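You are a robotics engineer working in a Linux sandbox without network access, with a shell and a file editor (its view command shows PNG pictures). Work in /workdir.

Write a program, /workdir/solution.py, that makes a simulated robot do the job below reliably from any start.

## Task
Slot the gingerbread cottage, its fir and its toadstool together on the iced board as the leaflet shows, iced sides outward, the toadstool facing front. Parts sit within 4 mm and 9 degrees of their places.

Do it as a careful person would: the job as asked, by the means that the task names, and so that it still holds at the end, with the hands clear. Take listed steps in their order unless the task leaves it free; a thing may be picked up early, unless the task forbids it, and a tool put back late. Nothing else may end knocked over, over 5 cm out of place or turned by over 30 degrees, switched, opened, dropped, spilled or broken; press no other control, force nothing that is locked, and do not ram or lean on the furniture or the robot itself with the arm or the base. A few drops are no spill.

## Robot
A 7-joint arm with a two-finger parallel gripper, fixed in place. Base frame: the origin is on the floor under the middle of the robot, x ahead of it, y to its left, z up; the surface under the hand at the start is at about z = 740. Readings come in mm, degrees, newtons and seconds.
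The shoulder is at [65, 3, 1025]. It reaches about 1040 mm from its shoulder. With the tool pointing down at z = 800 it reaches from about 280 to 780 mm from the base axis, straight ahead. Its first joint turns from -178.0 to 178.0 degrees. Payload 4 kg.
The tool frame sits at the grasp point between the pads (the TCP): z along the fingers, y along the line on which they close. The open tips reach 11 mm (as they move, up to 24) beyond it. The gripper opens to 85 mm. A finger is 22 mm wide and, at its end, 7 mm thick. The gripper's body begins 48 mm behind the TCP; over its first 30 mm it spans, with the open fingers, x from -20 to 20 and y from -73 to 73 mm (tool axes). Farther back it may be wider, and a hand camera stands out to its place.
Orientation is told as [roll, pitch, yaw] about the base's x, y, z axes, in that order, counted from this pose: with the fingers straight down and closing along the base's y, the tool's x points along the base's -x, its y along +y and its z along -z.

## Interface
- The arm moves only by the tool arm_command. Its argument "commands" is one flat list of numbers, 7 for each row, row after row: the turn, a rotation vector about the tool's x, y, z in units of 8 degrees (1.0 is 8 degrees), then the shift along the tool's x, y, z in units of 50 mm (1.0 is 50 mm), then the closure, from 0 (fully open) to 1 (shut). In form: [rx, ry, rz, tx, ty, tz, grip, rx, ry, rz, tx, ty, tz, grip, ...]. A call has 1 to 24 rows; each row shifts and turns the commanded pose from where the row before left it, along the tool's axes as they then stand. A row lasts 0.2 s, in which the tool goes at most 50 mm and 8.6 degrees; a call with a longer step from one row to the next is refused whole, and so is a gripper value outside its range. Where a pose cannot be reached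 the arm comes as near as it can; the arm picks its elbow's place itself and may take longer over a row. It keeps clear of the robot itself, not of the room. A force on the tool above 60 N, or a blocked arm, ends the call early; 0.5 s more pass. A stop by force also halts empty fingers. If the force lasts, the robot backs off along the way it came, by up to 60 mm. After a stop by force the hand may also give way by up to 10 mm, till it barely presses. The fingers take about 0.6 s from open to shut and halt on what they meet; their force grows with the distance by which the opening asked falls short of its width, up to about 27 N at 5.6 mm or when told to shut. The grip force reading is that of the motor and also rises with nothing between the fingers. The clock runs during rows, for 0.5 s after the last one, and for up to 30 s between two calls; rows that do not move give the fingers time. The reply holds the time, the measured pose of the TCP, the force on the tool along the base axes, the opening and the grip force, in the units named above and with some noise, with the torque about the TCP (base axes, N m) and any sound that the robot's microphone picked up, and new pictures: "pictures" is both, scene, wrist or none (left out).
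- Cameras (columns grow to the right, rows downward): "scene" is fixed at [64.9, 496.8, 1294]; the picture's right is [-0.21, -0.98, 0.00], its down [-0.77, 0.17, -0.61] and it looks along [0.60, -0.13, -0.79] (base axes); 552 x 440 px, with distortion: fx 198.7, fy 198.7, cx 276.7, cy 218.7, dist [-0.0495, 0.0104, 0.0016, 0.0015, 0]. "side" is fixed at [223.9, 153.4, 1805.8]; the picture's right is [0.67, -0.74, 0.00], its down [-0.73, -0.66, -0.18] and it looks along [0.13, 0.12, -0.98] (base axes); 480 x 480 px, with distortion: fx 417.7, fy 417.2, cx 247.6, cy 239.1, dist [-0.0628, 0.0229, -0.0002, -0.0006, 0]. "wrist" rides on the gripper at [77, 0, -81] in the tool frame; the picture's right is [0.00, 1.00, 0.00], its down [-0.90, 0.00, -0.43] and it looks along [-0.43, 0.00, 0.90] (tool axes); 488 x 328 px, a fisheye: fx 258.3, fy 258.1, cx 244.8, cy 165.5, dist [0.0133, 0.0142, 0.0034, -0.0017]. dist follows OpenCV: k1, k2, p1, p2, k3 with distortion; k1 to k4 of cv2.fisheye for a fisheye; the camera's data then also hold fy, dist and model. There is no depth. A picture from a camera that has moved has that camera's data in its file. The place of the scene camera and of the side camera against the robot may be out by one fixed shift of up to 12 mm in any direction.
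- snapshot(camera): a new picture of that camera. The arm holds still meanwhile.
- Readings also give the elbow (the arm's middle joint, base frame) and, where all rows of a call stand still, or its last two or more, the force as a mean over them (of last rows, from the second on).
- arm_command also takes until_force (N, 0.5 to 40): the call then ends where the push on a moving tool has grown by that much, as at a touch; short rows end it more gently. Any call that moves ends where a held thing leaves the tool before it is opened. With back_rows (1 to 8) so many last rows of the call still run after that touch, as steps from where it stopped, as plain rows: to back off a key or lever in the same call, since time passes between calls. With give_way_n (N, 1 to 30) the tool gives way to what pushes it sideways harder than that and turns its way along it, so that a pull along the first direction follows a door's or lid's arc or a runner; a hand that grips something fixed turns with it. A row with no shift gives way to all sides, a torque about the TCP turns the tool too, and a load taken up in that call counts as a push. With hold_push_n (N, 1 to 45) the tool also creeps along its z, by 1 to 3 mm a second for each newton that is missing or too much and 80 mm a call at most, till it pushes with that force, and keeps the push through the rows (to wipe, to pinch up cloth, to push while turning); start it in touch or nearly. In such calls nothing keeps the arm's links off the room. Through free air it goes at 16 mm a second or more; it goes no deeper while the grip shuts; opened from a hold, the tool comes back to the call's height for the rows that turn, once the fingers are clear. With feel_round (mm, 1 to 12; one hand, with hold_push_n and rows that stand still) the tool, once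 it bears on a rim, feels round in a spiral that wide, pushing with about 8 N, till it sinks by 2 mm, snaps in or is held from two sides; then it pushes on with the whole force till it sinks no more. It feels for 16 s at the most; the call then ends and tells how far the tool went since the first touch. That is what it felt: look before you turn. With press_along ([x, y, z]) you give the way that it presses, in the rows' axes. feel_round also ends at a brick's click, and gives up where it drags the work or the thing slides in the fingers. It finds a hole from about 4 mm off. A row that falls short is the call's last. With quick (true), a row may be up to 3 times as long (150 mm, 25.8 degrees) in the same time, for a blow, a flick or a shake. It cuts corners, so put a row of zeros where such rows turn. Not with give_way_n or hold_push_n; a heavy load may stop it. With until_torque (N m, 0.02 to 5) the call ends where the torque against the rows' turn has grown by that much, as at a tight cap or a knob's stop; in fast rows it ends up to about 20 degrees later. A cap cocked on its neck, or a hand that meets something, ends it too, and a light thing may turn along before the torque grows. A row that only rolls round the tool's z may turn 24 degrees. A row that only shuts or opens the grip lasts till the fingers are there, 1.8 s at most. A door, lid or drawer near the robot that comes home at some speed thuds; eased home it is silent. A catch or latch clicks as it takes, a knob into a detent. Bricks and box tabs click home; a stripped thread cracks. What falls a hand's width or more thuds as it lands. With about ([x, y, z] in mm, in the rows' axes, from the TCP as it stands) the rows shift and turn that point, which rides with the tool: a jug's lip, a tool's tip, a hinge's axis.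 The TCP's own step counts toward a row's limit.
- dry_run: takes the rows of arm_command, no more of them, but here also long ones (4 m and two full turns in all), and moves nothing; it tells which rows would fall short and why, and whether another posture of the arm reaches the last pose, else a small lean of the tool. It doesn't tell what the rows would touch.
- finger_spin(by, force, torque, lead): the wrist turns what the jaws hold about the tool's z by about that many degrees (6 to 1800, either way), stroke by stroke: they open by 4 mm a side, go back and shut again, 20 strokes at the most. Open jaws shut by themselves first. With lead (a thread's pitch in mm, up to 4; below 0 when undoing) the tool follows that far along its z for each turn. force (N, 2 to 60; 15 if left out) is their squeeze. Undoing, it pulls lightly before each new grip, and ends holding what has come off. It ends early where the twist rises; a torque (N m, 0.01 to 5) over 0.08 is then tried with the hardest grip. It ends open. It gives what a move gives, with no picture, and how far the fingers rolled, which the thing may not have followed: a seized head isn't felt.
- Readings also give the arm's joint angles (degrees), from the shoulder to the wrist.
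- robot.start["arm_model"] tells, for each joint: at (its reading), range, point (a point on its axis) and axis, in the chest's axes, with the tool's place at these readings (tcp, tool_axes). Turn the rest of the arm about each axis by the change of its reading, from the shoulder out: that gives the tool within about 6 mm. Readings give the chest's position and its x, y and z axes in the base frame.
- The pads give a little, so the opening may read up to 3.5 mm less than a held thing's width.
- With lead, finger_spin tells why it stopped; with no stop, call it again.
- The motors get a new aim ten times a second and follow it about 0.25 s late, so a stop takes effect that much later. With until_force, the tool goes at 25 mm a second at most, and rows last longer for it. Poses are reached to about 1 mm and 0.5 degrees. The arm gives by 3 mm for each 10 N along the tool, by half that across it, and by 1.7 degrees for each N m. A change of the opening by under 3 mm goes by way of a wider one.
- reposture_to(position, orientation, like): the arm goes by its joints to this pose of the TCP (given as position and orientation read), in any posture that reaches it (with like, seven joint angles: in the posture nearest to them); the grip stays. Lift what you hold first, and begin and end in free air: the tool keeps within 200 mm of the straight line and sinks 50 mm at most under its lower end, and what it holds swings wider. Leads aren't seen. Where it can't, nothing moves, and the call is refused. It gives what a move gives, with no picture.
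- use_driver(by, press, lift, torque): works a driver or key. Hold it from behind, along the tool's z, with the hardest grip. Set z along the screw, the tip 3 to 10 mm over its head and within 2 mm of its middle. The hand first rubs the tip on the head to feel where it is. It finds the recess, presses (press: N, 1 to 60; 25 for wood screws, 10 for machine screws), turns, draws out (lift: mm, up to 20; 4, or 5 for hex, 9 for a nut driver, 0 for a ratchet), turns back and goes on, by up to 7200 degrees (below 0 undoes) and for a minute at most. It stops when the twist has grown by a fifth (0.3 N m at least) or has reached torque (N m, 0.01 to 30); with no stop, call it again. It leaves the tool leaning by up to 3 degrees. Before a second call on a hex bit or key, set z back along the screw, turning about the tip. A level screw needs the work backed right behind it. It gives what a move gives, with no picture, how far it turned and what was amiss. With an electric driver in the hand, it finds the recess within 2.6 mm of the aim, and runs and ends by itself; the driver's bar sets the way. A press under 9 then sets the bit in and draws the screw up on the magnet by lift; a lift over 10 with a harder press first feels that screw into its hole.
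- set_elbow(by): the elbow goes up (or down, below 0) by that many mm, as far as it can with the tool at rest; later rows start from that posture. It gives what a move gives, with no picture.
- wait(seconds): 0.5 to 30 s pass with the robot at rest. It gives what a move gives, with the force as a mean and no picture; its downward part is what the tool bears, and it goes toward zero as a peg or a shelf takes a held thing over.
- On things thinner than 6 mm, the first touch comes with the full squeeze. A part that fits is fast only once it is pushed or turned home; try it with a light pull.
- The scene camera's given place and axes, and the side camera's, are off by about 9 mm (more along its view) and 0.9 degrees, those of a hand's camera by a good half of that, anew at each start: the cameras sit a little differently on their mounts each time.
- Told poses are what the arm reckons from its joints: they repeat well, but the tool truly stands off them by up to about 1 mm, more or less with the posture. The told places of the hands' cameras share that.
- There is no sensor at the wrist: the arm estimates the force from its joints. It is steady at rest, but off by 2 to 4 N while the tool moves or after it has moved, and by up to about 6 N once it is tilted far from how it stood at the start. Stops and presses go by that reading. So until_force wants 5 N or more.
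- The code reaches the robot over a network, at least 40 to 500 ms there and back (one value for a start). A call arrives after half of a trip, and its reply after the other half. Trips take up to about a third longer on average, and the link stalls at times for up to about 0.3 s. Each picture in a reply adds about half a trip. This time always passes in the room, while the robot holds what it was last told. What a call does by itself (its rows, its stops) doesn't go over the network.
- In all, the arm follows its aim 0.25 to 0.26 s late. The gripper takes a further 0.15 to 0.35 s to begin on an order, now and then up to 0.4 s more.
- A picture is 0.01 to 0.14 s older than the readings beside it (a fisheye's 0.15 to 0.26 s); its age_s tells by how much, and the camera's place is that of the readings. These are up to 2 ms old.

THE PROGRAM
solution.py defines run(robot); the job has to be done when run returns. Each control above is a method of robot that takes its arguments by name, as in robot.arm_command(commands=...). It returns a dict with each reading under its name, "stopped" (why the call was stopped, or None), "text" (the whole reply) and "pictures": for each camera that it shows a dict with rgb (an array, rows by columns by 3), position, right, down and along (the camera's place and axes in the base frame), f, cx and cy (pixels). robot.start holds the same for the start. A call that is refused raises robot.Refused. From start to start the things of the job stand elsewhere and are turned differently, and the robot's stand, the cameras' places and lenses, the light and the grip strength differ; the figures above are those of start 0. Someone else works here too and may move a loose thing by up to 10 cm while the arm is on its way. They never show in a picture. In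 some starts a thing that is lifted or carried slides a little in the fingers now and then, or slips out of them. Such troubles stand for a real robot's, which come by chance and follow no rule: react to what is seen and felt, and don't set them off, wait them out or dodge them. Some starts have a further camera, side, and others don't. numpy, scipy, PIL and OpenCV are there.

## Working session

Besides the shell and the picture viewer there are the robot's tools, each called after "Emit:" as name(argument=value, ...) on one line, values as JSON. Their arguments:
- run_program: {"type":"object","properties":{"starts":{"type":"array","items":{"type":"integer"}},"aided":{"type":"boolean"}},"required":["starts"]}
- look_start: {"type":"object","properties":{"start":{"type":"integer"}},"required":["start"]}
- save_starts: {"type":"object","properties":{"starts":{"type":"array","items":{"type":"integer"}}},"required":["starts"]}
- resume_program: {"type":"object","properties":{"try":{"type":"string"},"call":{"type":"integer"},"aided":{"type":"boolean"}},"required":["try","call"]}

Start 0 reads:
time: 0.0
position: [440.9, -24.9, 1047.0]
orientation: [0.2, -0.1, -0.1]
ft_force: [0.0, 0.0, 0.0]
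moment: [0.0, 0.0, 0.0]
gripper_width: 85.3
grip_force: 0.2
joint angles: [120.0, -43.2, 79.0, 96.1, 42.3, 92.8, 137.7]
elbow: [210.9, -239.9, 1336.0]
chest position: [-0.1, -0.0, 1024.7]
chest axes: [[1.0, 0.0, 0.0], [0.0, 1.0, 0.0], [0.0, 0.0, 1.0]]
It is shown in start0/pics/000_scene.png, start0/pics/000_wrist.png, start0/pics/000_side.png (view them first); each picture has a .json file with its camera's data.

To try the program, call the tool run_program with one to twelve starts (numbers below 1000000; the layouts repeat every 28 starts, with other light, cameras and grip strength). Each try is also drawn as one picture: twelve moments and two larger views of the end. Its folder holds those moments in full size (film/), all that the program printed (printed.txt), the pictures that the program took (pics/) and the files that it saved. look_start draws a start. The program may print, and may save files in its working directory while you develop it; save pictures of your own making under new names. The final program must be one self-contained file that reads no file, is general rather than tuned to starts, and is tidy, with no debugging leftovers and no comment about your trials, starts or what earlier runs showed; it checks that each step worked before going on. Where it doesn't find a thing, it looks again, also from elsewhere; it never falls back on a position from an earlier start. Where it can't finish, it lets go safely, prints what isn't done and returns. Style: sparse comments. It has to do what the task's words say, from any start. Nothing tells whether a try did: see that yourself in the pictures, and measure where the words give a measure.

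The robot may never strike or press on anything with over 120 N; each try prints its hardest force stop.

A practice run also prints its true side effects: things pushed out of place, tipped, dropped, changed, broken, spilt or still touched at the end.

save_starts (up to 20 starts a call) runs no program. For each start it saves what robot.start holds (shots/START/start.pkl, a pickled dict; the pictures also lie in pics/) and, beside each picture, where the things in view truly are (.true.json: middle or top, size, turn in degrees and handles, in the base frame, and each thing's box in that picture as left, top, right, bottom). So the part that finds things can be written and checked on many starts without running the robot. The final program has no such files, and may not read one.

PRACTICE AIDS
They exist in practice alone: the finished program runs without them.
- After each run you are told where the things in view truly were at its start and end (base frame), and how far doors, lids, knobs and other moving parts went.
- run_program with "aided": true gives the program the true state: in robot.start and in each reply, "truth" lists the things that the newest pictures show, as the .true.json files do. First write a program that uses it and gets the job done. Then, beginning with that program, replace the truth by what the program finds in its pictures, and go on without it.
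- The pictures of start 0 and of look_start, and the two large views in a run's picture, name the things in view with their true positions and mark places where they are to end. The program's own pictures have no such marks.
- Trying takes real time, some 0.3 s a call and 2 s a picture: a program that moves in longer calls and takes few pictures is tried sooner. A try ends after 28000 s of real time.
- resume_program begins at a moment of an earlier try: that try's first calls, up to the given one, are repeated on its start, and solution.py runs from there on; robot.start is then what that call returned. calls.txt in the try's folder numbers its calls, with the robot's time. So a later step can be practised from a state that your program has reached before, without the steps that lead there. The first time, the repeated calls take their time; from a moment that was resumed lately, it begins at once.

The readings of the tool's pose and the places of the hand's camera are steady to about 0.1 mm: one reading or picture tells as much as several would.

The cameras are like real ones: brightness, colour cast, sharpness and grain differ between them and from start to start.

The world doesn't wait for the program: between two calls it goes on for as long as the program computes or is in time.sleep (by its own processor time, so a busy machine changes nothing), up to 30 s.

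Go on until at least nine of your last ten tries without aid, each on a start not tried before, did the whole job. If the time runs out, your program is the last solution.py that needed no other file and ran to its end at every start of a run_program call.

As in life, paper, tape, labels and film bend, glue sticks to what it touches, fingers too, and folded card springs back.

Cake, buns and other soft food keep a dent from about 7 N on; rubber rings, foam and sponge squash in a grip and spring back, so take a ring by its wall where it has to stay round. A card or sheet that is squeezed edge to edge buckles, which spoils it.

```bash
cd /workdir; ls -laR . | head -50; for f in start0/pics/*.json; do echo $f; cat $f; echo; done; nproc; free -g; python3 -c "import cv2,scipy,numpy; print(cv2.__version__, scipy.__version__, numpy.__version__)"; pip list 2>/dev/null
```

```text
.:
total 16
drwxr-xr-x  4 agent agent 4096 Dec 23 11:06 .
drwxr-xr-x 22 root  root  4096 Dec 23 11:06 ..
drwxr-xr-x  2 agent agent 4096 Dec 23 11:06 pics
drwxr-xr-x  3 agent agent 4096 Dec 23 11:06 start0

./pics:
total 8
drwxr-xr-x 2 agent agent 4096 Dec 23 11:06 .
drwxr-xr-x 4 agent agent 4096 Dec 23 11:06 ..

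./start0:
total 12
drwxr-xr-x 3 agent agent 4096 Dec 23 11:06 .
drwxr-xr-x 4 agent agent 4096 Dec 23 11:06 ..
drwxr-xr-x 2 agent agent 4096 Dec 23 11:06 pics

./start0/pics:
total 932
drwxr-xr-x 2 agent agent   4096 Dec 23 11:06 .
drwxr-xr-x 3 agent agent   4096 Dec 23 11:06 ..
-rw-r--r-- 1 agent agent    274 Jan  1  1970 000_scene.json
-rw-r--r-- 1 agent agent 364032 Jan  1  1970 000_scene.png
-rw-r--r-- 1 agent agent    275 Jan  1  1970 000_side.json
-rw-r--r-- 1 agent agent 315800 Jan  1  1970 000_side.png
-rw-r--r-- 1 agent agent    270 Jan  1  1970 000_wrist.json
-rw-r--r-- 1 agent agent 246288 Jan  1  1970 000_wrist.png
start0/pics/000_scene.json
{"position": [64.9, 496.8, 1294.0], "right": [-0.2123, -0.9772, 0.0], "down": [-0.7715, 0.1676, -0.6138], "along": [0.5998, -0.1303, -0.7895], "f": 198.7, "cx": 276.7, "cy": 218.7, "fy": 198.7, "dist": [-0.0495, 0.0104, 0.0016, 0.0015, 0], "model": "radial", "age_s": 0.076}
start0/pics/000_side.json
{"position": [223.9, 153.4, 1805.8], "right": [0.674, -0.7387, 0.0], "down": [-0.7271, -0.6635, -0.1764], "along": [0.1303, 0.1189, -0.9843], "f": 417.7, "cx": 247.6, "cy": 239.1, "fy": 417.2, "dist": [-0.0628, 0.0229, -0.0002, -0.0006, 0], "model": "radial", "age_s": 0.054}
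start0/pics/000_wrist.json
{"position": [364.5, -26.5, 1128.4], "right": [-0.0001, 1.0, 0.0031], "down": [0.9016, -0.0012, 0.4325], "along": [0.4325, 0.0028, -0.9016], "f": 258.3, "cx": 244.8, "cy": 165.5, "fy": 258.1, "dist": [0.0133, 0.0142, 0.0034, -0.0017], "model": "fisheye", "age_s": 0.188}
2
               total        used        free      shared  buff/cache   available
Mem:               3           0           3           0           0           3
Swap:              0           0           0
4.12.0 1.16.1 2.3.5
```

View /workdir/start0/pics/000_scene.png

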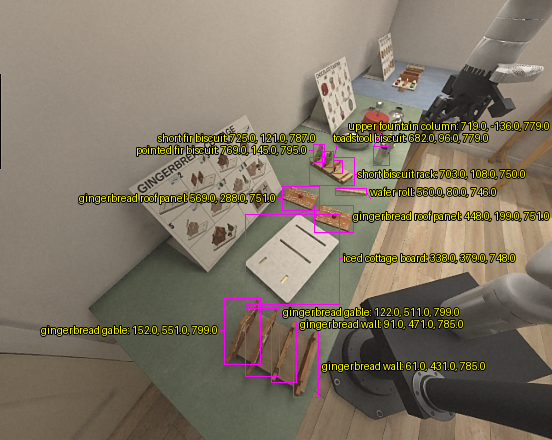

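View /workdir/start0/pics/000_wrist.png

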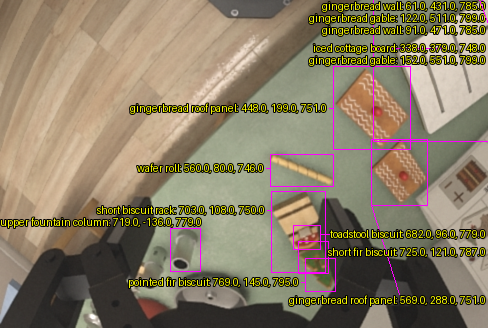

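View /workdir/start0/pics/000_side.png

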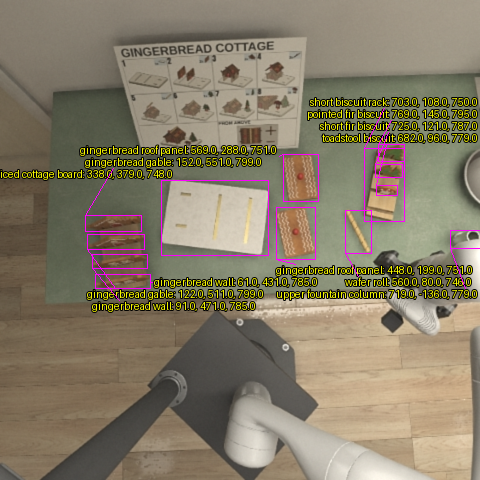

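Emit:
save_starts(starts=[0,1,2,3,4,5,6,7,8,9,10,11,12,13,14,15,16,17,18,19])

```text
shots/0: start.pkl, pics/000_scene.true.json, pics/000_wrist.true.json, pics/000_side.true.json
shots/1: start.pkl, pics/000_scene.true.json, pics/000_wrist.true.json, pics/000_side.true.json
shots/2: start.pkl, pics/000_scene.true.json, pics/000_wrist.true.json, pics/000_side.true.json
shots/3: start.pkl, pics/000_scene.true.json, pics/000_wrist.true.json, pics/000_side.true.json
shots/4: start.pkl, pics/000_scene.true.json, pics/000_wrist.true.json, pics/000_side.true.json
shots/5: start.pkl, pics/000_scene.true.json, pics/000_wrist.true.json, pics/000_side.true.json
shots/6: start.pkl, pics/000_scene.true.json, pics/000_wrist.true.json, pics/000_side.true.json
shots/7: start.pkl, pics/000_scene.true.json, pics/000_wrist.true.json, pics/000_side.true.json
shots/8: start.pkl, pics/000_scene.true.json, pics/000_wrist.true.json, pics/000_side.true.json
shots/9: start.pkl, pics/000_scene.true.json, pics/000_wrist.true.json, pics/000_side.true.json
shots/10: start.pkl, pics/000_scene.true.json, pics/000_wrist.true.json, pics/000_side.true.json
shots/11: start.pkl, pics/000_scene.true.json, pics/000_wrist.true.json, pics/000_side.true.json
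shots/12: start.pkl, pics/000_scene.true.json, pics/000_wrist.true.json, pics/000_side.true.json
shots/13: start.pkl, pics/000_scene.true.json, pics/000_wrist.true.json, pics/000_side.true.json
shots/14: start.pkl, pics/000_scene.true.json, pics/000_wrist.true.json, pics/000_side.true.json
shots/15: start.pkl, pics/000_scene.true.json, pics/000_wrist.true.json, pics/000_side.true.json
shots/16: start.pkl, pics/000_scene.true.json, pics/000_wrist.true.json, pics/000_side.true.json
shots/17: start.pkl, pics/000_scene.true.json, pics/000_wrist.true.json, pics/000_side.true.json
shots/18: start.pkl, pics/000_scene.true.json, pics/000_wrist.true.json, pics/000_side.true.json
shots/19: start.pkl, pics/000_scene.true.json, pics/000_wrist.true.json, pics/000_side.true.json
```

Emit:
save_starts(starts=[20,21,22,23,24,25,26,27])

```text
shots/20: start.pkl, pics/000_scene.true.json, pics/000_wrist.true.json, pics/000_side.true.json
shots/21: start.pkl, pics/000_scene.true.json, pics/000_wrist.true.json, pics/000_side.true.json
shots/22: start.pkl, pics/000_scene.true.json, pics/000_wrist.true.json, pics/000_side.true.json
shots/23: start.pkl, pics/000_scene.true.json, pics/000_wrist.true.json, pics/000_side.true.json
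shots/24: start.pkl, pics/000_scene.true.json, pics/000_wrist.true.json, pics/000_side.true.json
shots/25: start.pkl, pics/000_scene.true.json, pics/000_wrist.true.json, pics/000_side.true.json
shots/26: start.pkl, pics/000_scene.true.json, pics/000_wrist.true.json, pics/000_side.true.json
shots/27: start.pkl, pics/000_scene.true.json, pics/000_wrist.true.json, pics/000_side.true.json
```

Emit:
look_start(start=1)

```text
time: 0.0
position: [282.8, 362.7, 1028.5]
orientation: [0.0, 0.0, -0.1]
ft_force: [0.0, 0.0, 0.0]
moment: [0.0, 0.0, 0.0]
gripper_width: 85.3
grip_force: 0.1
joint angles: [57.8, 17.1, -0.6, 89.3, 0.2, 73.6, 121.4]
elbow: [131.0, 101.9, 1426.9]
chest position: [0.0, -0.0, 1024.9]
chest axes: [[1.0, 0.0, 0.0], [0.0, 1.0, 0.0], [0.0, 0.0, 1.0]]
pictures: runs/003_start1/pics/000_scene.png, runs/003_start1/pics/000_wrist.png, runs/003_start1/pics/000_side.png
```

```bash
cd /workdir; ls -R shots/0; cat shots/0/pics/000_side.true.json; echo; python3 -c "
import pickle
d=pickle.load(open('shots/0/start.pkl','rb'))
for k,v in d.items():
    if k=='pictures':
        for c,p in v.items():
            print(c,{kk:(vv if kk!='rgb' else vv.shape) for kk,vv in p.items()})
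    else: print(k,repr(v))
"
```

```text
shots/0:
pics
start.pkl

shots/0/pics:
000_scene.json
000_scene.png
000_scene.true.json
000_side.json
000_side.png
000_side.true.json
000_wrist.json
000_wrist.png
000_wrist.true.json
{"time_s": 0.0, "things": [{"name": "iced cottage board", "centre": [338.0, 379.0, 748.0], "size": [260.0, 170.0, 16.0], "yaw": 125.0, "tilt": 0, "foot_top_z": [740.0, 756.0], "box": [161, 180, 268, 255]}, {"name": "gingerbread wall", "centre": [61.0, 431.0, 785.0], "size": [120.0, 7.0, 70.0], "yaw": -37.0, "tilt": 0, "foot_top_z": [750.0, 820.0], "box": [95, 274, 150, 288]}, {"name": "gingerbread gable", "centre": [122.0, 511.0, 799.0], "size": [145.0, 7.0, 99.0], "yaw": -37.0, "tilt": 0, "foot_top_z": [750.0, 849.0], "box": [87, 234, 144, 249]}, {"name": "gingerbread roof panel", "centre": [448.0, 199.0, 751.0], "size": [78.0, 124.0, 23.0], "yaw": -36.0, "tilt": 0, "foot_top_z": [740.0, 763.0], "box": [276, 207, 315, 259]}, {"name": "gingerbread wall", "centre": [91.0, 471.0, 785.0], "size": [120.0, 7.0, 70.0], "yaw": -37.0, "tilt": 0, "foot_top_z": [750.0, 820.0], "box": [92, 254, 147, 268]}, {"name": "gingerbread gable", "centre": [152.0, 551.0, 799.0], "size": [145.0, 7.0, 99.0], "yaw": -37.0, "tilt": 0, "foot_top_z": [750.0, 849.0], "box": [85, 215, 141, 231]}, {"name": "gingerbread roof panel", "centre": [569.0, 288.0, 751.0], "size": [78.0, 124.0, 23.0], "yaw": -41.0, "tilt": 0, "foot_top_z": [740.0, 763.0], "box": [283, 154, 318, 201]}, {"name": "wafer roll", "centre": [560.0, 80.0, 746.0], "size": [120.0, 12.0, 12.0], "yaw": 67.0, "tilt": 0, "foot_top_z": [740.0, 752.0], "box": [345, 210, 371, 253]}, {"name": "toadstool biscuit", "centre": [682.0, 96.0, 779.0], "size": [52.0, 7.0, 58.0], "yaw": -61.0, "tilt": 0, "foot_top_z": [750.0, 808.0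], "box": [376, 185, 397, 195]}, {"name": "short fir biscuit", "centre": [725.0, 121.0, 787.0], "size": [68.0, 7.0, 74.0], "yaw": -61.0, "tilt": 0, "foot_top_z": [750.0, 824.0], "box": [375, 164, 402, 177]}, {"name": "pointed fir biscuit", "centre": [769.0, 145.0, 795.0], "size": [68.0, 7.0, 90.0], "yaw": -61.0, "tilt": 0, "foot_top_z": [750.0, 840.0], "box": [378, 144, 404, 161]}, {"name": "upper fountain column", "centre": [719.0, -136.0, 779.0], "size": [43.0, 43.0, 79.0], "yaw": -45.0, "tilt": 0, "foot_top_z": [740.0, 819.0], "box": [450, 230, 480, 248]}, {"name": "short biscuit rack", "centre": [703.0, 108.0, 750.0], "size": [70.0, 186.0, 20.0], "yaw": -61.0, "tilt": 0, "foot_top_z": [740.0, 760.0], "box": [364, 148, 404, 221]}]}
stopped None
text 'time: 0.0\nposition: [440.9, -24.9, 1047.0]\norientation: [0.2, -0.1, -0.1]\nft_force: [0.0, 0.0, 0.0]\nmoment: [0.0, 0.0, 0.0]\ngripper_width: 85.3\ngrip_force: 0.2\njoint angles: [120.0, -43.2, 79.0, 96.1, 42.3, 92.8, 137.7]\nelbow: [210.9, -239.9, 1336.0]\nchest position: [-0.1, -0.0, 1024.7]\nchest axes: [[1.0, 0.0, 0.0], [0.0, 1.0, 0.0], [0.0, 0.0, 1.0]]'
time 0.0
position [440.9, -24.9, 1047.0]
orientation [0.2, -0.1, -0.1]
ft_force [0.0, 0.0, 0.0]
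moment [0.0, 0.0, 0.0]
gripper_width 85.3
grip_force 0.2
joint angles [120.0, -43.2, 79.0, 96.1, 42.3, 92.8, 137.7]
elbow [210.9, -239.9, 1336.0]
chest position [-0.1, -0.0, 1024.7]
chest axes [[1.0, 0.0, 0.0], [0.0, 1.0, 0.0], [0.0, 0.0, 1.0]]
scene {'position': array([  64.9,  496.8, 1294. ]), 'right': array([-0.2123, -0.9772,  0.    ]), 'down': array([-0.7715,  0.1676, -0.6138]), 'along': array([ 0.5998, -0.1303, -0.7895]), 'f': 198.7, 'cx': 276.7, 'cy': 218.7, 'fy': 198.7, 'dist': array([-0.0495,  0.0104,  0.0016,  0.0015,  0.    ]), 'model': 'radial', 'age_s': 0.076, 'rgb': (440, 552, 3)}
wrist {'position': array([ 364.5,  -26.5, 1128.4]), 'right': array([-1.0e-04,  1.0e+00,  3.1e-03]), 'down': array([ 0.9016, -0.0012,  0.4325]), 'along': array([ 0.4325,  0.0028, -0.9016]), 'f': 258.3, 'cx': 244.8, 'cy': 165.5, 'fy': 258.1, 'dist': array([ 0.0133,  0.0142,  0.0034, -0.0017]), 'model': 'fisheye', 'age_s': 0.188, 'rgb': (328, 488, 3)}
side {'position': array([ 223.9,  153.4, 1805.8]), 'right': array([ 0.674 , -0.7387,  0.    ]), 'down': array([-0.7271, -0.6635, -0.1764]), 'along': array([ 0.1303,  0.1189, -0.9843]), 'f': 417.7, 'cx': 247.6, 'cy': 239.1, 'fy': 417.2, 'dist': array([-0.0628,  0.0229, -0.0002, -0.0006,  0.    ]), 'model': 'radial', 'age_s': 0.054, 'rgb': (480, 480, 3)}
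arm_model {'at': [119.99, -43.19, 79.04, 96.09, 42.25, 92.75, 137.74], 'range': [[-175.0, 175.0], [-126.0, 126.0], [-175.0, 175.0], [2.0, 145.0], [-175.0, 175.0], [-117.0, 117.0], [-175.0, 175.0]], 'point': [[60.0, 0.0, -128.4], [64.7, 2.7, 0.0], [142.2, -118.8, 153.4], [210.8, -240.2, 311.0], [361.8, -97.1, 326.2], [440.1, -26.0, 331.7], [440.4, -25.3, 164.2]], 'axis': [[0.0, 0.0, 1.0], [-0.8661, -0.4999, 0.0], [-0.3422, 0.5928, -0.729], [-0.5225, 0.5248, 0.672], [-0.7403, -0.6703, -0.0521], [-0.6712, 0.7412, 0.0006], [-0.0026, -0.0032, 1.0]], 'slides': [False, False, False, False, False, False, False], 'tcp': [440.8, -24.9, 22.2], 'tool_axes': [[-1.0, 0.0017, -0.0026], [0.0017, 1.0, 0.0032], [0.0026, 0.0032, -1.0]]}
```

View /workdir/runs/003_start1/pics/000_side.png

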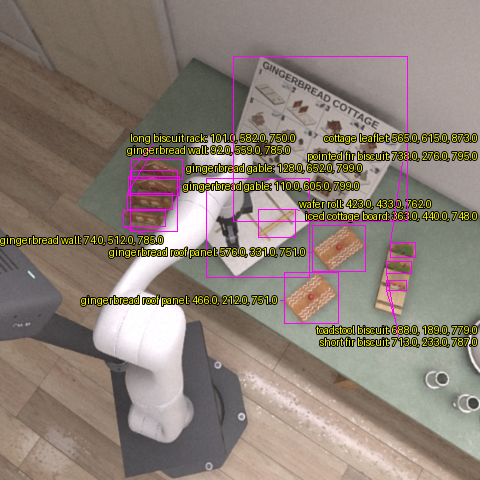

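View /workdir/runs/003_start1/pics/000_wrist.png

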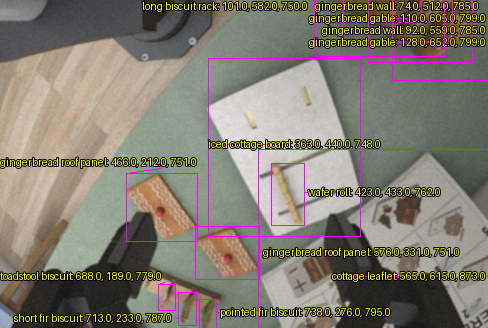

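View /workdir/runs/003_start1/pics/000_scene.png

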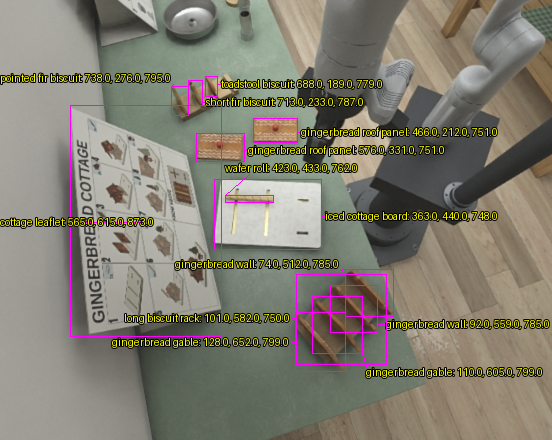

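```bash
cd /workdir; cat > survey.py <<'E'
import json,pickle,glob,numpy as np
from PIL import Image,ImageDraw
for s in range(28):
    d=pickle.load(open(f'shots/{s}/start.pkl','rb'))
    th={}
    for c in ['scene','side','wrist']:
        j=json.load(open(f'shots/{s}/pics/000_{c}.true.json'))
        for t in j['things']:
            th[(t['name'],tuple(t['centre']))]=t
        ex=[k for k in j if k not in('things','time_s')]
        if ex: print(ex)
    print('==',s,d['position'],d['joint angles'],list(d['pictures']),d['chest position'], d['pictures']['scene']['position'],d['pictures']['side']['position'])
    for k in sorted(th):
        t=th[k]; print('   ',t['name'],t['centre'],t['size'],t['yaw'],t['tilt'],{a:b for a,b in t.items() if a not in('name','centre','size','yaw','tilt','foot_top_z','box')} or '')
for c in ['side','scene','wrist']:
  for g in range(0,28,12):
    ims=[Image.open(f'shots/{s}/pics/000_{c}.png') for s in range(g,min(28,g+12))]
    w=max(i.width for i in ims);h=max(i.height for i in ims)
    M=Image.new('RGB',(w*4,h*3))
    for i,im in enumerate(ims):
        ImageDraw.Draw(im).text((3,3),str(g+i),fill='yellow')
        M.paste(im,(i%4*w,i//4*h))
    M.save(f'/tmp/m_{c}_{g}.png')
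E
python3 survey.py > /tmp/survey.txt; head -c 14000 /tmp/survey.txt
```

```text
== 0 [440.9, -24.9, 1047.0] [120.0, -43.2, 79.0, 96.1, 42.3, 92.8, 137.7] ['scene', 'wrist', 'side'] [-0.1, -0.0, 1024.7] [  64.9  496.8 1294. ] [ 223.9  153.4 1805.8]
    gingerbread gable [122.0, 511.0, 799.0] [145.0, 7.0, 99.0] -37.0 0 
    gingerbread gable [152.0, 551.0, 799.0] [145.0, 7.0, 99.0] -37.0 0 
    gingerbread roof panel [448.0, 199.0, 751.0] [78.0, 124.0, 23.0] -36.0 0 
    gingerbread roof panel [569.0, 288.0, 751.0] [78.0, 124.0, 23.0] -41.0 0 
    gingerbread wall [61.0, 431.0, 785.0] [120.0, 7.0, 70.0] -37.0 0 
    gingerbread wall [91.0, 471.0, 785.0] [120.0, 7.0, 70.0] -37.0 0 
    iced cottage board [338.0, 379.0, 748.0] [260.0, 170.0, 16.0] 125.0 0 
    pointed fir biscuit [769.0, 145.0, 795.0] [68.0, 7.0, 90.0] -61.0 0 
    short biscuit rack [703.0, 108.0, 750.0] [70.0, 186.0, 20.0] -61.0 0 
    short fir biscuit [725.0, 121.0, 787.0] [68.0, 7.0, 74.0] -61.0 0 
    toadstool biscuit [682.0, 96.0, 779.0] [52.0, 7.0, 58.0] -61.0 0 
    upper fountain column [719.0, -136.0, 779.0] [43.0, 43.0, 79.0] -45.0 0 
    wafer roll [560.0, 80.0, 746.0] [120.0, 12.0, 12.0] 67.0 0 
== 1 [282.8, 362.7, 1028.5] [57.8, 17.1, -0.6, 89.3, 0.2, 73.6, 121.4] ['scene', 'wrist', 'side'] [0.0, -0.0, 1024.9] [ 223.7  643.  1450.1] [ 250.6  -17.4 2095.4]
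    cottage leaflet [565.0, 615.0, 873.0] [420.0, 193.0, 265.0] -45.0 0 
    gingerbread gable [110.0, 605.0, 799.0] [145.0, 7.0, 99.0] -21.0 0 
    gingerbread gable [128.0, 652.0, 799.0] [145.0, 7.0, 99.0] -21.0 0 
    gingerbread roof panel [466.0, 212.0, 751.0] [78.0, 124.0, 23.0] -63.0 0 
    gingerbread roof panel [576.0, 331.0, 751.0] [78.0, 124.0, 23.0] -66.0 0 
    gingerbread wall [74.0, 512.0, 785.0] [120.0, 7.0, 70.0] -21.0 0 
    gingerbread wall [92.0, 559.0, 785.0] [120.0, 7.0, 70.0] -21.0 0 
    iced cottage board [363.0, 440.0, 748.0] [260.0, 170.0, 16.0] -155.0 0 
    long biscuit rack [101.0, 582.0, 750.0] [100.0, 186.0, 20.0] -21.0 0 
    pointed fir biscuit [738.0, 276.0, 795.0] [68.0, 7.0, 90.0] -30.0 0 
    short fir biscuit [713.0, 233.0, 787.0] [68.0, 7.0, 74.0] -30.0 0 
    toadstool biscuit [688.0, 189.0, 779.0] [52.0, 7.0, 58.0] -30.0 0 
    wafer roll [423.0, 433.0, 762.0] [120.0, 12.0, 12.0] -156.0 0 
== 2 [23.4, 423.4, 985.2] [94.3, 19.1, -0.6, 94.9, 0.2, 66.0, 85.0] ['scene', 'wrist', 'side'] [-0.1, 0.0, 1024.8] [  54.6  501.4 1449.2] [ 297.8  148.  1742.2]
    gingerbread gable [121.0, 740.0, 799.0] [145.0, 7.0, 99.0] -49.0 0 
    gingerbread gable [159.0, 773.0, 799.0] [145.0, 7.0, 99.0] -49.0 0 
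    gingerbread roof panel [363.0, 284.0, 751.0] [78.0, 124.0, 23.0] 46.0 0 
    gingerbread roof panel [455.0, 356.0, 751.0] [78.0, 124.0, 23.0] 65.0 0 
    gingerbread wall [45.0, 675.0, 785.0] [120.0, 7.0, 70.0] -49.0 0 
    gingerbread wall [83.0, 708.0, 785.0] [120.0, 7.0, 70.0] -49.0 0 
    iced cottage board [298.0, 551.0, 748.0] [260.0, 170.0, 16.0] 123.0 0 
    long biscuit rack [102.0, 724.0, 750.0] [100.0, 186.0, 20.0] -49.0 0 
    pointed fir biscuit [622.0, 299.0, 795.0] [68.0, 7.0, 90.0] -55.0 0 
    short fir biscuit [581.0, 270.0, 787.0] [68.0, 7.0, 74.0] -55.0 0 
    toadstool biscuit [541.0, 241.0, 779.0] [52.0, 7.0, 58.0] -55.0 0 
    wafer roll [468.0, 107.0, 746.0] [120.0, 12.0, 12.0] 0.0 0 
== 3 [445.1, 311.8, 1054.1] [37.0, 26.0, -3.1, 71.3, 1.3, 82.7, 140.0] ['scene', 'wrist', 'side'] [0.2, 0.0, 1024.6] [ 398.2  636.2 1293. ] [ 168.   597.2 1731.7]
    cottage leaflet [534.0, 617.0, 873.0] [420.0, 193.0, 265.0] -50.0 0 
    gingerbread gable [174.0, 548.0, 799.0] [145.0, 7.0, 99.0] -26.0 0 
    gingerbread gable [196.0, 593.0, 799.0] [145.0, 7.0, 99.0] -26.0 0 
    gingerbread roof panel [504.0, 166.0, 751.0] [78.0, 124.0, 23.0] -22.0 0 
    gingerbread roof panel [625.0, 292.0, 751.0] [78.0, 124.0, 23.0] -23.0 0 
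    gingerbread wall [130.0, 458.0, 785.0] [120.0, 7.0, 70.0] -26.0 0 
    gingerbread wall [152.0, 503.0, 785.0] [120.0, 7.0, 70.0] -26.0 0 
    iced cottage board [384.0, 381.0, 748.0] [260.0, 170.0, 16.0] 120.0 0 
    pointed fir biscuit [772.0, 268.0, 795.0] [68.0, 7.0, 90.0] -39.0 0 
    short biscuit rack [725.0, 209.0, 750.0] [70.0, 186.0, 20.0] -39.0 0 
    short fir biscuit [740.0, 229.0, 787.0] [68.0, 7.0, 74.0] -39.0 0 
    toadstool biscuit [709.0, 190.0, 779.0] [52.0, 7.0, 58.0] -39.0 0 
    wafer roll [452.0, 290.0, 762.0] [120.0, 12.0, 12.0] -133.0 0 
== 4 [482.9, 173.5, 1004.6] [-4.8, 28.0, -42.1, 85.4, 19.1, 74.0, 140.9] ['scene', 'wrist', 'side'] [-0.0, -0.0, 1024.9] [ 231.5  500.3 1291.5] [ 491.9  428.4 1788.1]
    gingerbread gable [283.0, 672.0, 799.0] [145.0, 7.0, 99.0] -34.0 0 
    gingerbread gable [310.0, 713.0, 799.0] [145.0, 7.0, 99.0] -34.0 0 
    gingerbread roof panel [342.0, 323.0, 751.0] [78.0, 124.0, 23.0] -137.0 0 
    gingerbread roof panel [607.0, 295.0, 751.0] [78.0, 124.0, 23.0] -90.0 0 
    gingerbread wall [227.0, 589.0, 785.0] [120.0, 7.0, 70.0] -34.0 0 
    gingerbread wall [255.0, 630.0, 785.0] [120.0, 7.0, 70.0] -34.0 0 
    iced cottage board [436.0, 479.0, 748.0] [260.0, 170.0, 16.0] -33.0 0 
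    pointed fir biscuit [728.0, 224.0, 795.0] [68.0, 7.0, 90.0] -14.0 0 
    short biscuit rack [709.0, 152.0, 750.0] [70.0, 186.0, 20.0] -14.0 0 
    short fir biscuit [715.0, 176.0, 787.0] [68.0, 7.0, 74.0] -14.0 0 
    toadstool biscuit [703.0, 127.0, 779.0] [52.0, 7.0, 58.0] -14.0 0 
    wafer roll [439.0, 220.0, 746.0] [120.0, 12.0, 12.0] 7.0 0 
== 5 [280.5, 323.2, 1054.2] [53.1, 11.8, -3.0, 91.6, 0.6, 76.5, 123.8] ['scene', 'wrist', 'side'] [0.1, -0.1, 1024.6] [ 392.3  637.8 1293.4] [ 386.9  655.2 1730.3]
    cottage leaflet [461.0, 606.0, 873.0] [420.0, 193.0, 265.0] -44.0 0 
    gingerbread gable [118.0, 651.0, 799.0] [145.0, 7.0, 99.0] -13.0 0 
    gingerbread gable [129.0, 700.0, 799.0] [145.0, 7.0, 99.0] -13.0 0 
    gingerbread roof panel [311.0, 264.0, 751.0] [78.0, 124.0, 23.0] -24.0 0 
    gingerbread roof panel [454.0, 342.0, 751.0] [78.0, 124.0, 23.0] 37.0 0 
    gingerbread wall [96.0, 554.0, 785.0] [120.0, 7.0, 70.0] -13.0 0 
    gingerbread wall [107.0, 602.0, 785.0] [120.0, 7.0, 70.0] -13.0 0 
    iced cottage board [254.0, 455.0, 748.0] [260.0, 170.0, 16.0] 40.0 0 
    pointed fir biscuit [595.0, 235.0, 795.0] [68.0, 7.0, 90.0] -45.0 0 
    short biscuit rack [542.0, 182.0, 750.0] [70.0, 186.0, 20.0] -45.0 0 
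    short fir biscuit [560.0, 199.0, 787.0] [68.0, 7.0, 74.0] -45.0 0 
    toadstool biscuit [525.0, 164.0, 779.0] [52.0, 7.0, 58.0] -45.0 0 
    wafer roll [535.0, 76.0, 746.0] [120.0, 12.0, 12.0] -120.0 0 
== 6 [499.0, 23.0, 1007.8] [-32.6, 29.6, -55.7, 88.2, 24.9, 75.4, 154.1] ['scene', 'wrist', 'side'] [-0.0, 0.2, 1024.7] [ 225.  -629.2 1301. ] [ 182.7  235.4 1811.9]
    cottage leaflet [736.0, 210.0, 873.0] [420.0, 193.0, 265.0] -90.0 0 
    gingerbread gable [474.0, 486.0, 799.0] [145.0, 7.0, 99.0] -89.0 0 
    gingerbread gable [524.0, 487.0, 799.0] [145.0, 7.0, 99.0] -89.0 0 
    gingerbread roof panel [329.0, 36.0, 751.0] [78.0, 124.0, 23.0] 15.0 0 
    gingerbread roof panel [622.0, -171.0, 751.0] [78.0, 124.0, 23.0] 18.0 0 
    gingerbread wall [374.0, 484.0, 785.0] [120.0, 7.0, 70.0] -89.0 0 
    gingerbread wall [424.0, 485.0, 785.0] [120.0, 7.0, 70.0] -89.0 0 
    iced cottage board [503.0, 140.0, 748.0] [260.0, 170.0, 16.0] 86.0 0 
    pointed fir biscuit [522.0, -187.0, 795.0] [68.0, 7.0, 90.0] -101.0 0 
    short biscuit rack [448.0, -173.0, 750.0] [70.0, 186.0, 20.0] -101.0 0 
    short fir biscuit [473.0, -178.0, 787.0] [68.0, 7.0, 74.0] -101.0 0 
    toadstool biscuit [423.0, -169.0, 779.0] [52.0, 7.0, 58.0] -101.0 0 
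    wafer roll [477.0, -85.0, 746.0] [120.0, 12.0, 12.0] -167.0 0 
== 7 [445.1, 239.8, 979.1] [13.3, 25.7, -27.4, 89.4, 12.4, 67.9, 137.0] ['scene', 'wrist', 'side'] [0.1, -0.1, 1024.7] [  61.9  633.5 1299.3] [   7.8   23.8 2067.8]
    cottage leaflet [817.0, 165.0, 873.0] [420.0, 193.0, 265.0] -85.0 0 
    gingerbread gable [606.0, 455.0, 799.0] [145.0, 7.0, 99.0] -74.0 0 
    gingerbread gable [655.0, 468.0, 799.0] [145.0, 7.0, 99.0] -74.0 0 
    gingerbread roof panel [429.0, 142.0, 751.0] [78.0, 124.0, 23.0] -4.0 0 
    gingerbread roof panel [602.0, -80.0, 751.0] [78.0, 124.0, 23.0] -71.0 0 
    gingerbread wall [510.0, 428.0, 785.0] [120.0, 7.0, 70.0] -74.0 0 
    gingerbread wall [558.0, 441.0, 785.0] [120.0, 7.0, 70.0] -74.0 0 
    iced cottage board [592.0, 163.0, 748.0] [260.0, 170.0, 16.0] 95.0 0 
    long biscuit rack [582.0, 448.0, 750.0] [100.0, 186.0, 20.0] -74.0 0 
    pointed fir biscuit [577.0, -191.0, 795.0] [68.0, 7.0, 90.0] -78.0 0 
    short fir biscuit [528.0, -202.0, 787.0] [68.0, 7.0, 74.0] -78.0 0 
    toadstool biscuit [479.0, -212.0, 779.0] [52.0, 7.0, 58.0] -78.0 0 
    wafer roll [612.0, -220.0, 746.0] [120.0, 12.0, 12.0] -81.0 0 
== 8 [332.5, 339.3, 1037.4] [50.0, 18.1, -1.4, 86.2, 0.4, 75.6, 128.5] ['scene', 'wrist', 'side'] [-0.0, 0.1, 1024.8] [ 394.   489.3 1292.1] [ 362.6  669.9 1710.3]
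    cottage leaflet [444.0, 635.0, 873.0] [420.0, 193.0, 265.0] -46.0 0 
    gingerbread gable [91.0, 544.0, 799.0] [145.0, 7.0, 99.0] -36.0 0 
    gingerbread gable [120.0, 585.0, 799.0] [145.0, 7.0, 99.0] -36.0 0 
    gingerbread roof panel [364.0, 187.0, 751.0] [78.0, 124.0, 23.0] -41.0 0 
    gingerbread roof panel [591.0, 346.0, 751.0] [78.0, 124.0, 23.0] 129.0 0 
    gingerbread wall [33.0, 463.0, 785.0] [120.0, 7.0, 70.0] -36.0 0 
    gingerbread wall [62.0, 504.0, 785.0] [120.0, 7.0, 70.0] -36.0 0 
    iced cottage board [261.0, 377.0, 748.0] [260.0, 170.0, 16.0] -44.0 0 
    long biscuit rack [77.0, 524.0, 750.0] [100.0, 186.0, 20.0] -36.0 0 
    pointed fir biscuit [675.0, 218.0, 795.0] [68.0, 7.0, 90.0] -56.0 0 
    short biscuit rack [613.0, 176.0, 750.0] [70.0, 186.0, 20.0] -56.0 0 
    short fir biscuit [633.0, 190.0, 787.0] [68.0, 7.0, 74.0] -56.0 0 
    toadstool biscuit [592.0, 162.0, 779.0] [52.0, 7.0, 58.0] -56.0 0 
    wafer roll [528.0, 39.0, 746.0] [120.0, 12.0, 12.0] 174.0 9 
== 9 [291.5, 355.7, 1030.0] [56.0, 16.9, -1.0, 89.3, 0.3, 73.7, 123.0] ['scene', 'wrist', 'side'] [-0.1, -0.0, 1024.8] [ 394.5  492.3 1290.6] [ 298.9  523.  1771.1]
    cottage leaflet [408.0, 668.0, 873.0] [420.0, 193.0, 265.0] -48.0 0 
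    gingerbread gable [127.0, 675.0, 799.0] [145.0, 7.0, 99.0] -45.0 0 
    gingerbread gable [162.0, 710.0, 799.0] [145.0, 7.0, 99.0] -45.0 0 
    gingerbread roof panel [391.0, 215.0, 751.0] [78.0, 124.0, 23.0] -77.0 0 
    gingerbread roof panel [542.0, 381.0, 751.0] [78.0, 124.0, 23.0] -62.0 0 
    gingerbread wall [56.0, 604.0, 785.0] [120.0, 7.0, 70.0] -45.0 0 
    gingerbread wall [92.0, 640.0, 785.0] [120.0, 7.0, 70.0] -45.0 0 
    iced cottage board [242.0, 418.0, 748.0] [260.0, 170.0, 16.0] -61.0 0 
    pointed fir biscuit [647.0, 200.0, 795.0] [68.0, 7.0, 90.0] -59.0 0 
    short biscuit rack [583.0, 162.0, 750.0] [70.0, 186.0, 20.0] -59.0 0 
    short fir biscuit [604.0, 174.0, 787.0] [68.0, 7.0, 74.0] -59.0 0 
    toadstool biscuit [561.0, 149.0, 779.0] [52.0, 7.0, 58.0] -59.0 0 
    wafer roll [445.0, 67.0, 746.0] [120.0, 12.0, 12.0] -179.0 0 
== 10 [442.8, 99.6, 1088.7] [-32.1, 24.6, -70.6, 84.2, 23.1, 87.4, 142.2] ['scene', 'wrist', 'side'] [-0.1, 0.2, 1024.8] [ 393.7  639.1 1452.1] [  65.8  203.6 1715.1]
    gingerbread gable [170.0, 738.0, 799.0] [145.0, 7.0, 99.0] -45.0 0 
    gingerbread gable [206.0, 774.0, 799.0] [145.0, 7.0, 99.0] -45.0 0 
    gingerbread roof panel [343.0, 342.0, 751.0] [78.0, 124.0, 23.0] 8.0 0 
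    gingerbread roof panel [472.0, 437.0, 751.0] [78.0, 124.0, 23.0] 129.0 0 
    gingerbread wall [100.0, 667.0, 785.0] [120.0, 7.0, 70.0] -45.0 0 
    gingerbread wall [135.0, 703.0, 785.0] [120.0, 7.0, 70.0] -45.0 0 
    iced cottage board [247.0, 530.0, 748.0] [260.0, 170.0, 16.0] -146.0 0 
    lower fountain column [698.0, -66.0, 787.0] [43.0, 43.0, 95.0] -45.0 0 
    pointed fir biscuit [669.0, 329.0, 795.0] [68.0, 7.0, 90.0] -76.0 0 
    short biscuit rack [596.0, 310.0, 750.0] [70.0, 186.0, 20.0] -76.0 0 
    short fir biscuit [621.0, 316.0, 787.0] [68.0, 7.0, 74.0] -76.0 0 
    toadstool biscuit [572.0, 304.0, 779.0] [52.0, 7.0, 58.0] -76.0 0 
    upper fountain column [648.0, 5.0, 779.0] [43.0, 43.0, 79.0] -45.0 0 
    wafer roll [441.0, 129.0, 746.0] [120.0, 12.0, 12.0] -50.0 0 
== 11 [333.1, 316.3, 1085.2] [49.4, 14.6, 0.5, 82.3, -0.1, 83.2, 131.1] ['scene', 'wrist', 'side'] [0.0, -0.1, 1024.7] [ 404.3  643.6 1450. ] [ 335.   514.4 1758.5]
    gingerbread gable [160.0, 628.0, 799.0] [145.0, 7.0, 99.0] -37.0 0 
    gingerbread gable [190.0, 668.0, 799.0] [145.0, 7.0, 99.0] -37.0 0 
    gingerbread roof panel [464.0, 264.0, 751.0] [78.0, 124.0, 23.0] 110.0 0 
    gingerbread roof panel [562.0, 387.0, 751.0] [78.0, 124.0, 23.0] -39.0 0 
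    gingerbread wall [99.0, 549.0, 785.0] [120.0, 7.0, 70.0] -37.0 0 
    gingerbread wall [130.0, 588.0, 785.0] [120.0, 7.0, 70.0] -37.0 0 
    iced cottage board [350.0, 461.0, 748.0] [260.0, 170.0, 16.0] -167.0 0 
    pointed fir biscuit [695.0, 242.0, 795.0] [68.0, 7.0, 90.0] -49.0 0 
    short fir biscuit [657.0, 210.0, 787.0] [68.0, 7.0, 74.0] -49.0 0 
    toadstool biscuit [619.0, 177.0, 779.0] [52.0, 7.0, 58.0] -49.0 0 
    wafer roll [343.0, 296.0, 746.0] [120.0, 12.0, 12.0] -149.0 0 
== 12 [412.8, 157.3, 1052.8] [-11.6, 16.2, -46.4, 91.6, 12.0, 77.3, 143.6] ['scene', 'wrist', 'side'] [0.1, 0.0, 1024.8] [  61.5  496.6 1451.8] [  91.8  364.9 1800.5]
    gingerbread gable [239.0, 696.0, 799.0] [145.0, 7.0, 99.0] -15.0 0 
    gingerbread gable [252.0, 745.0, 799.0] [145.0, 7.0, 99.0] -15.0 0 
    gingerbread roof panel [521.0, 249.0, 751.0] [78.0, 124.0, 23.0] -41.0 0 
    gingerbread roof panel [609.0, 361.0, 751.0] [78.0, 124.0, 23.0] -45.0 0 
    gingerbread wall [213.0, 600.0, 785.0] [120.0, 7.0, 70.0] -15.0 0 
    gingerbread wall [226.0, 648.0, 785.0] [120.0, 7.0, 70.0] -15.0 0 
    iced cottage board [409.0, 425.0, 748.0] [260.0, 170.0, 16.0] 60.0 0 
    pointed fir biscuit [726.0, 222.0, 795.0] [68.0, 7.0, 90.0] -35.0 0 
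    short biscuit rack [683.0, 161.0, 750.0] [70.0, 186.0, 20.0] -35.0 0 
  
```

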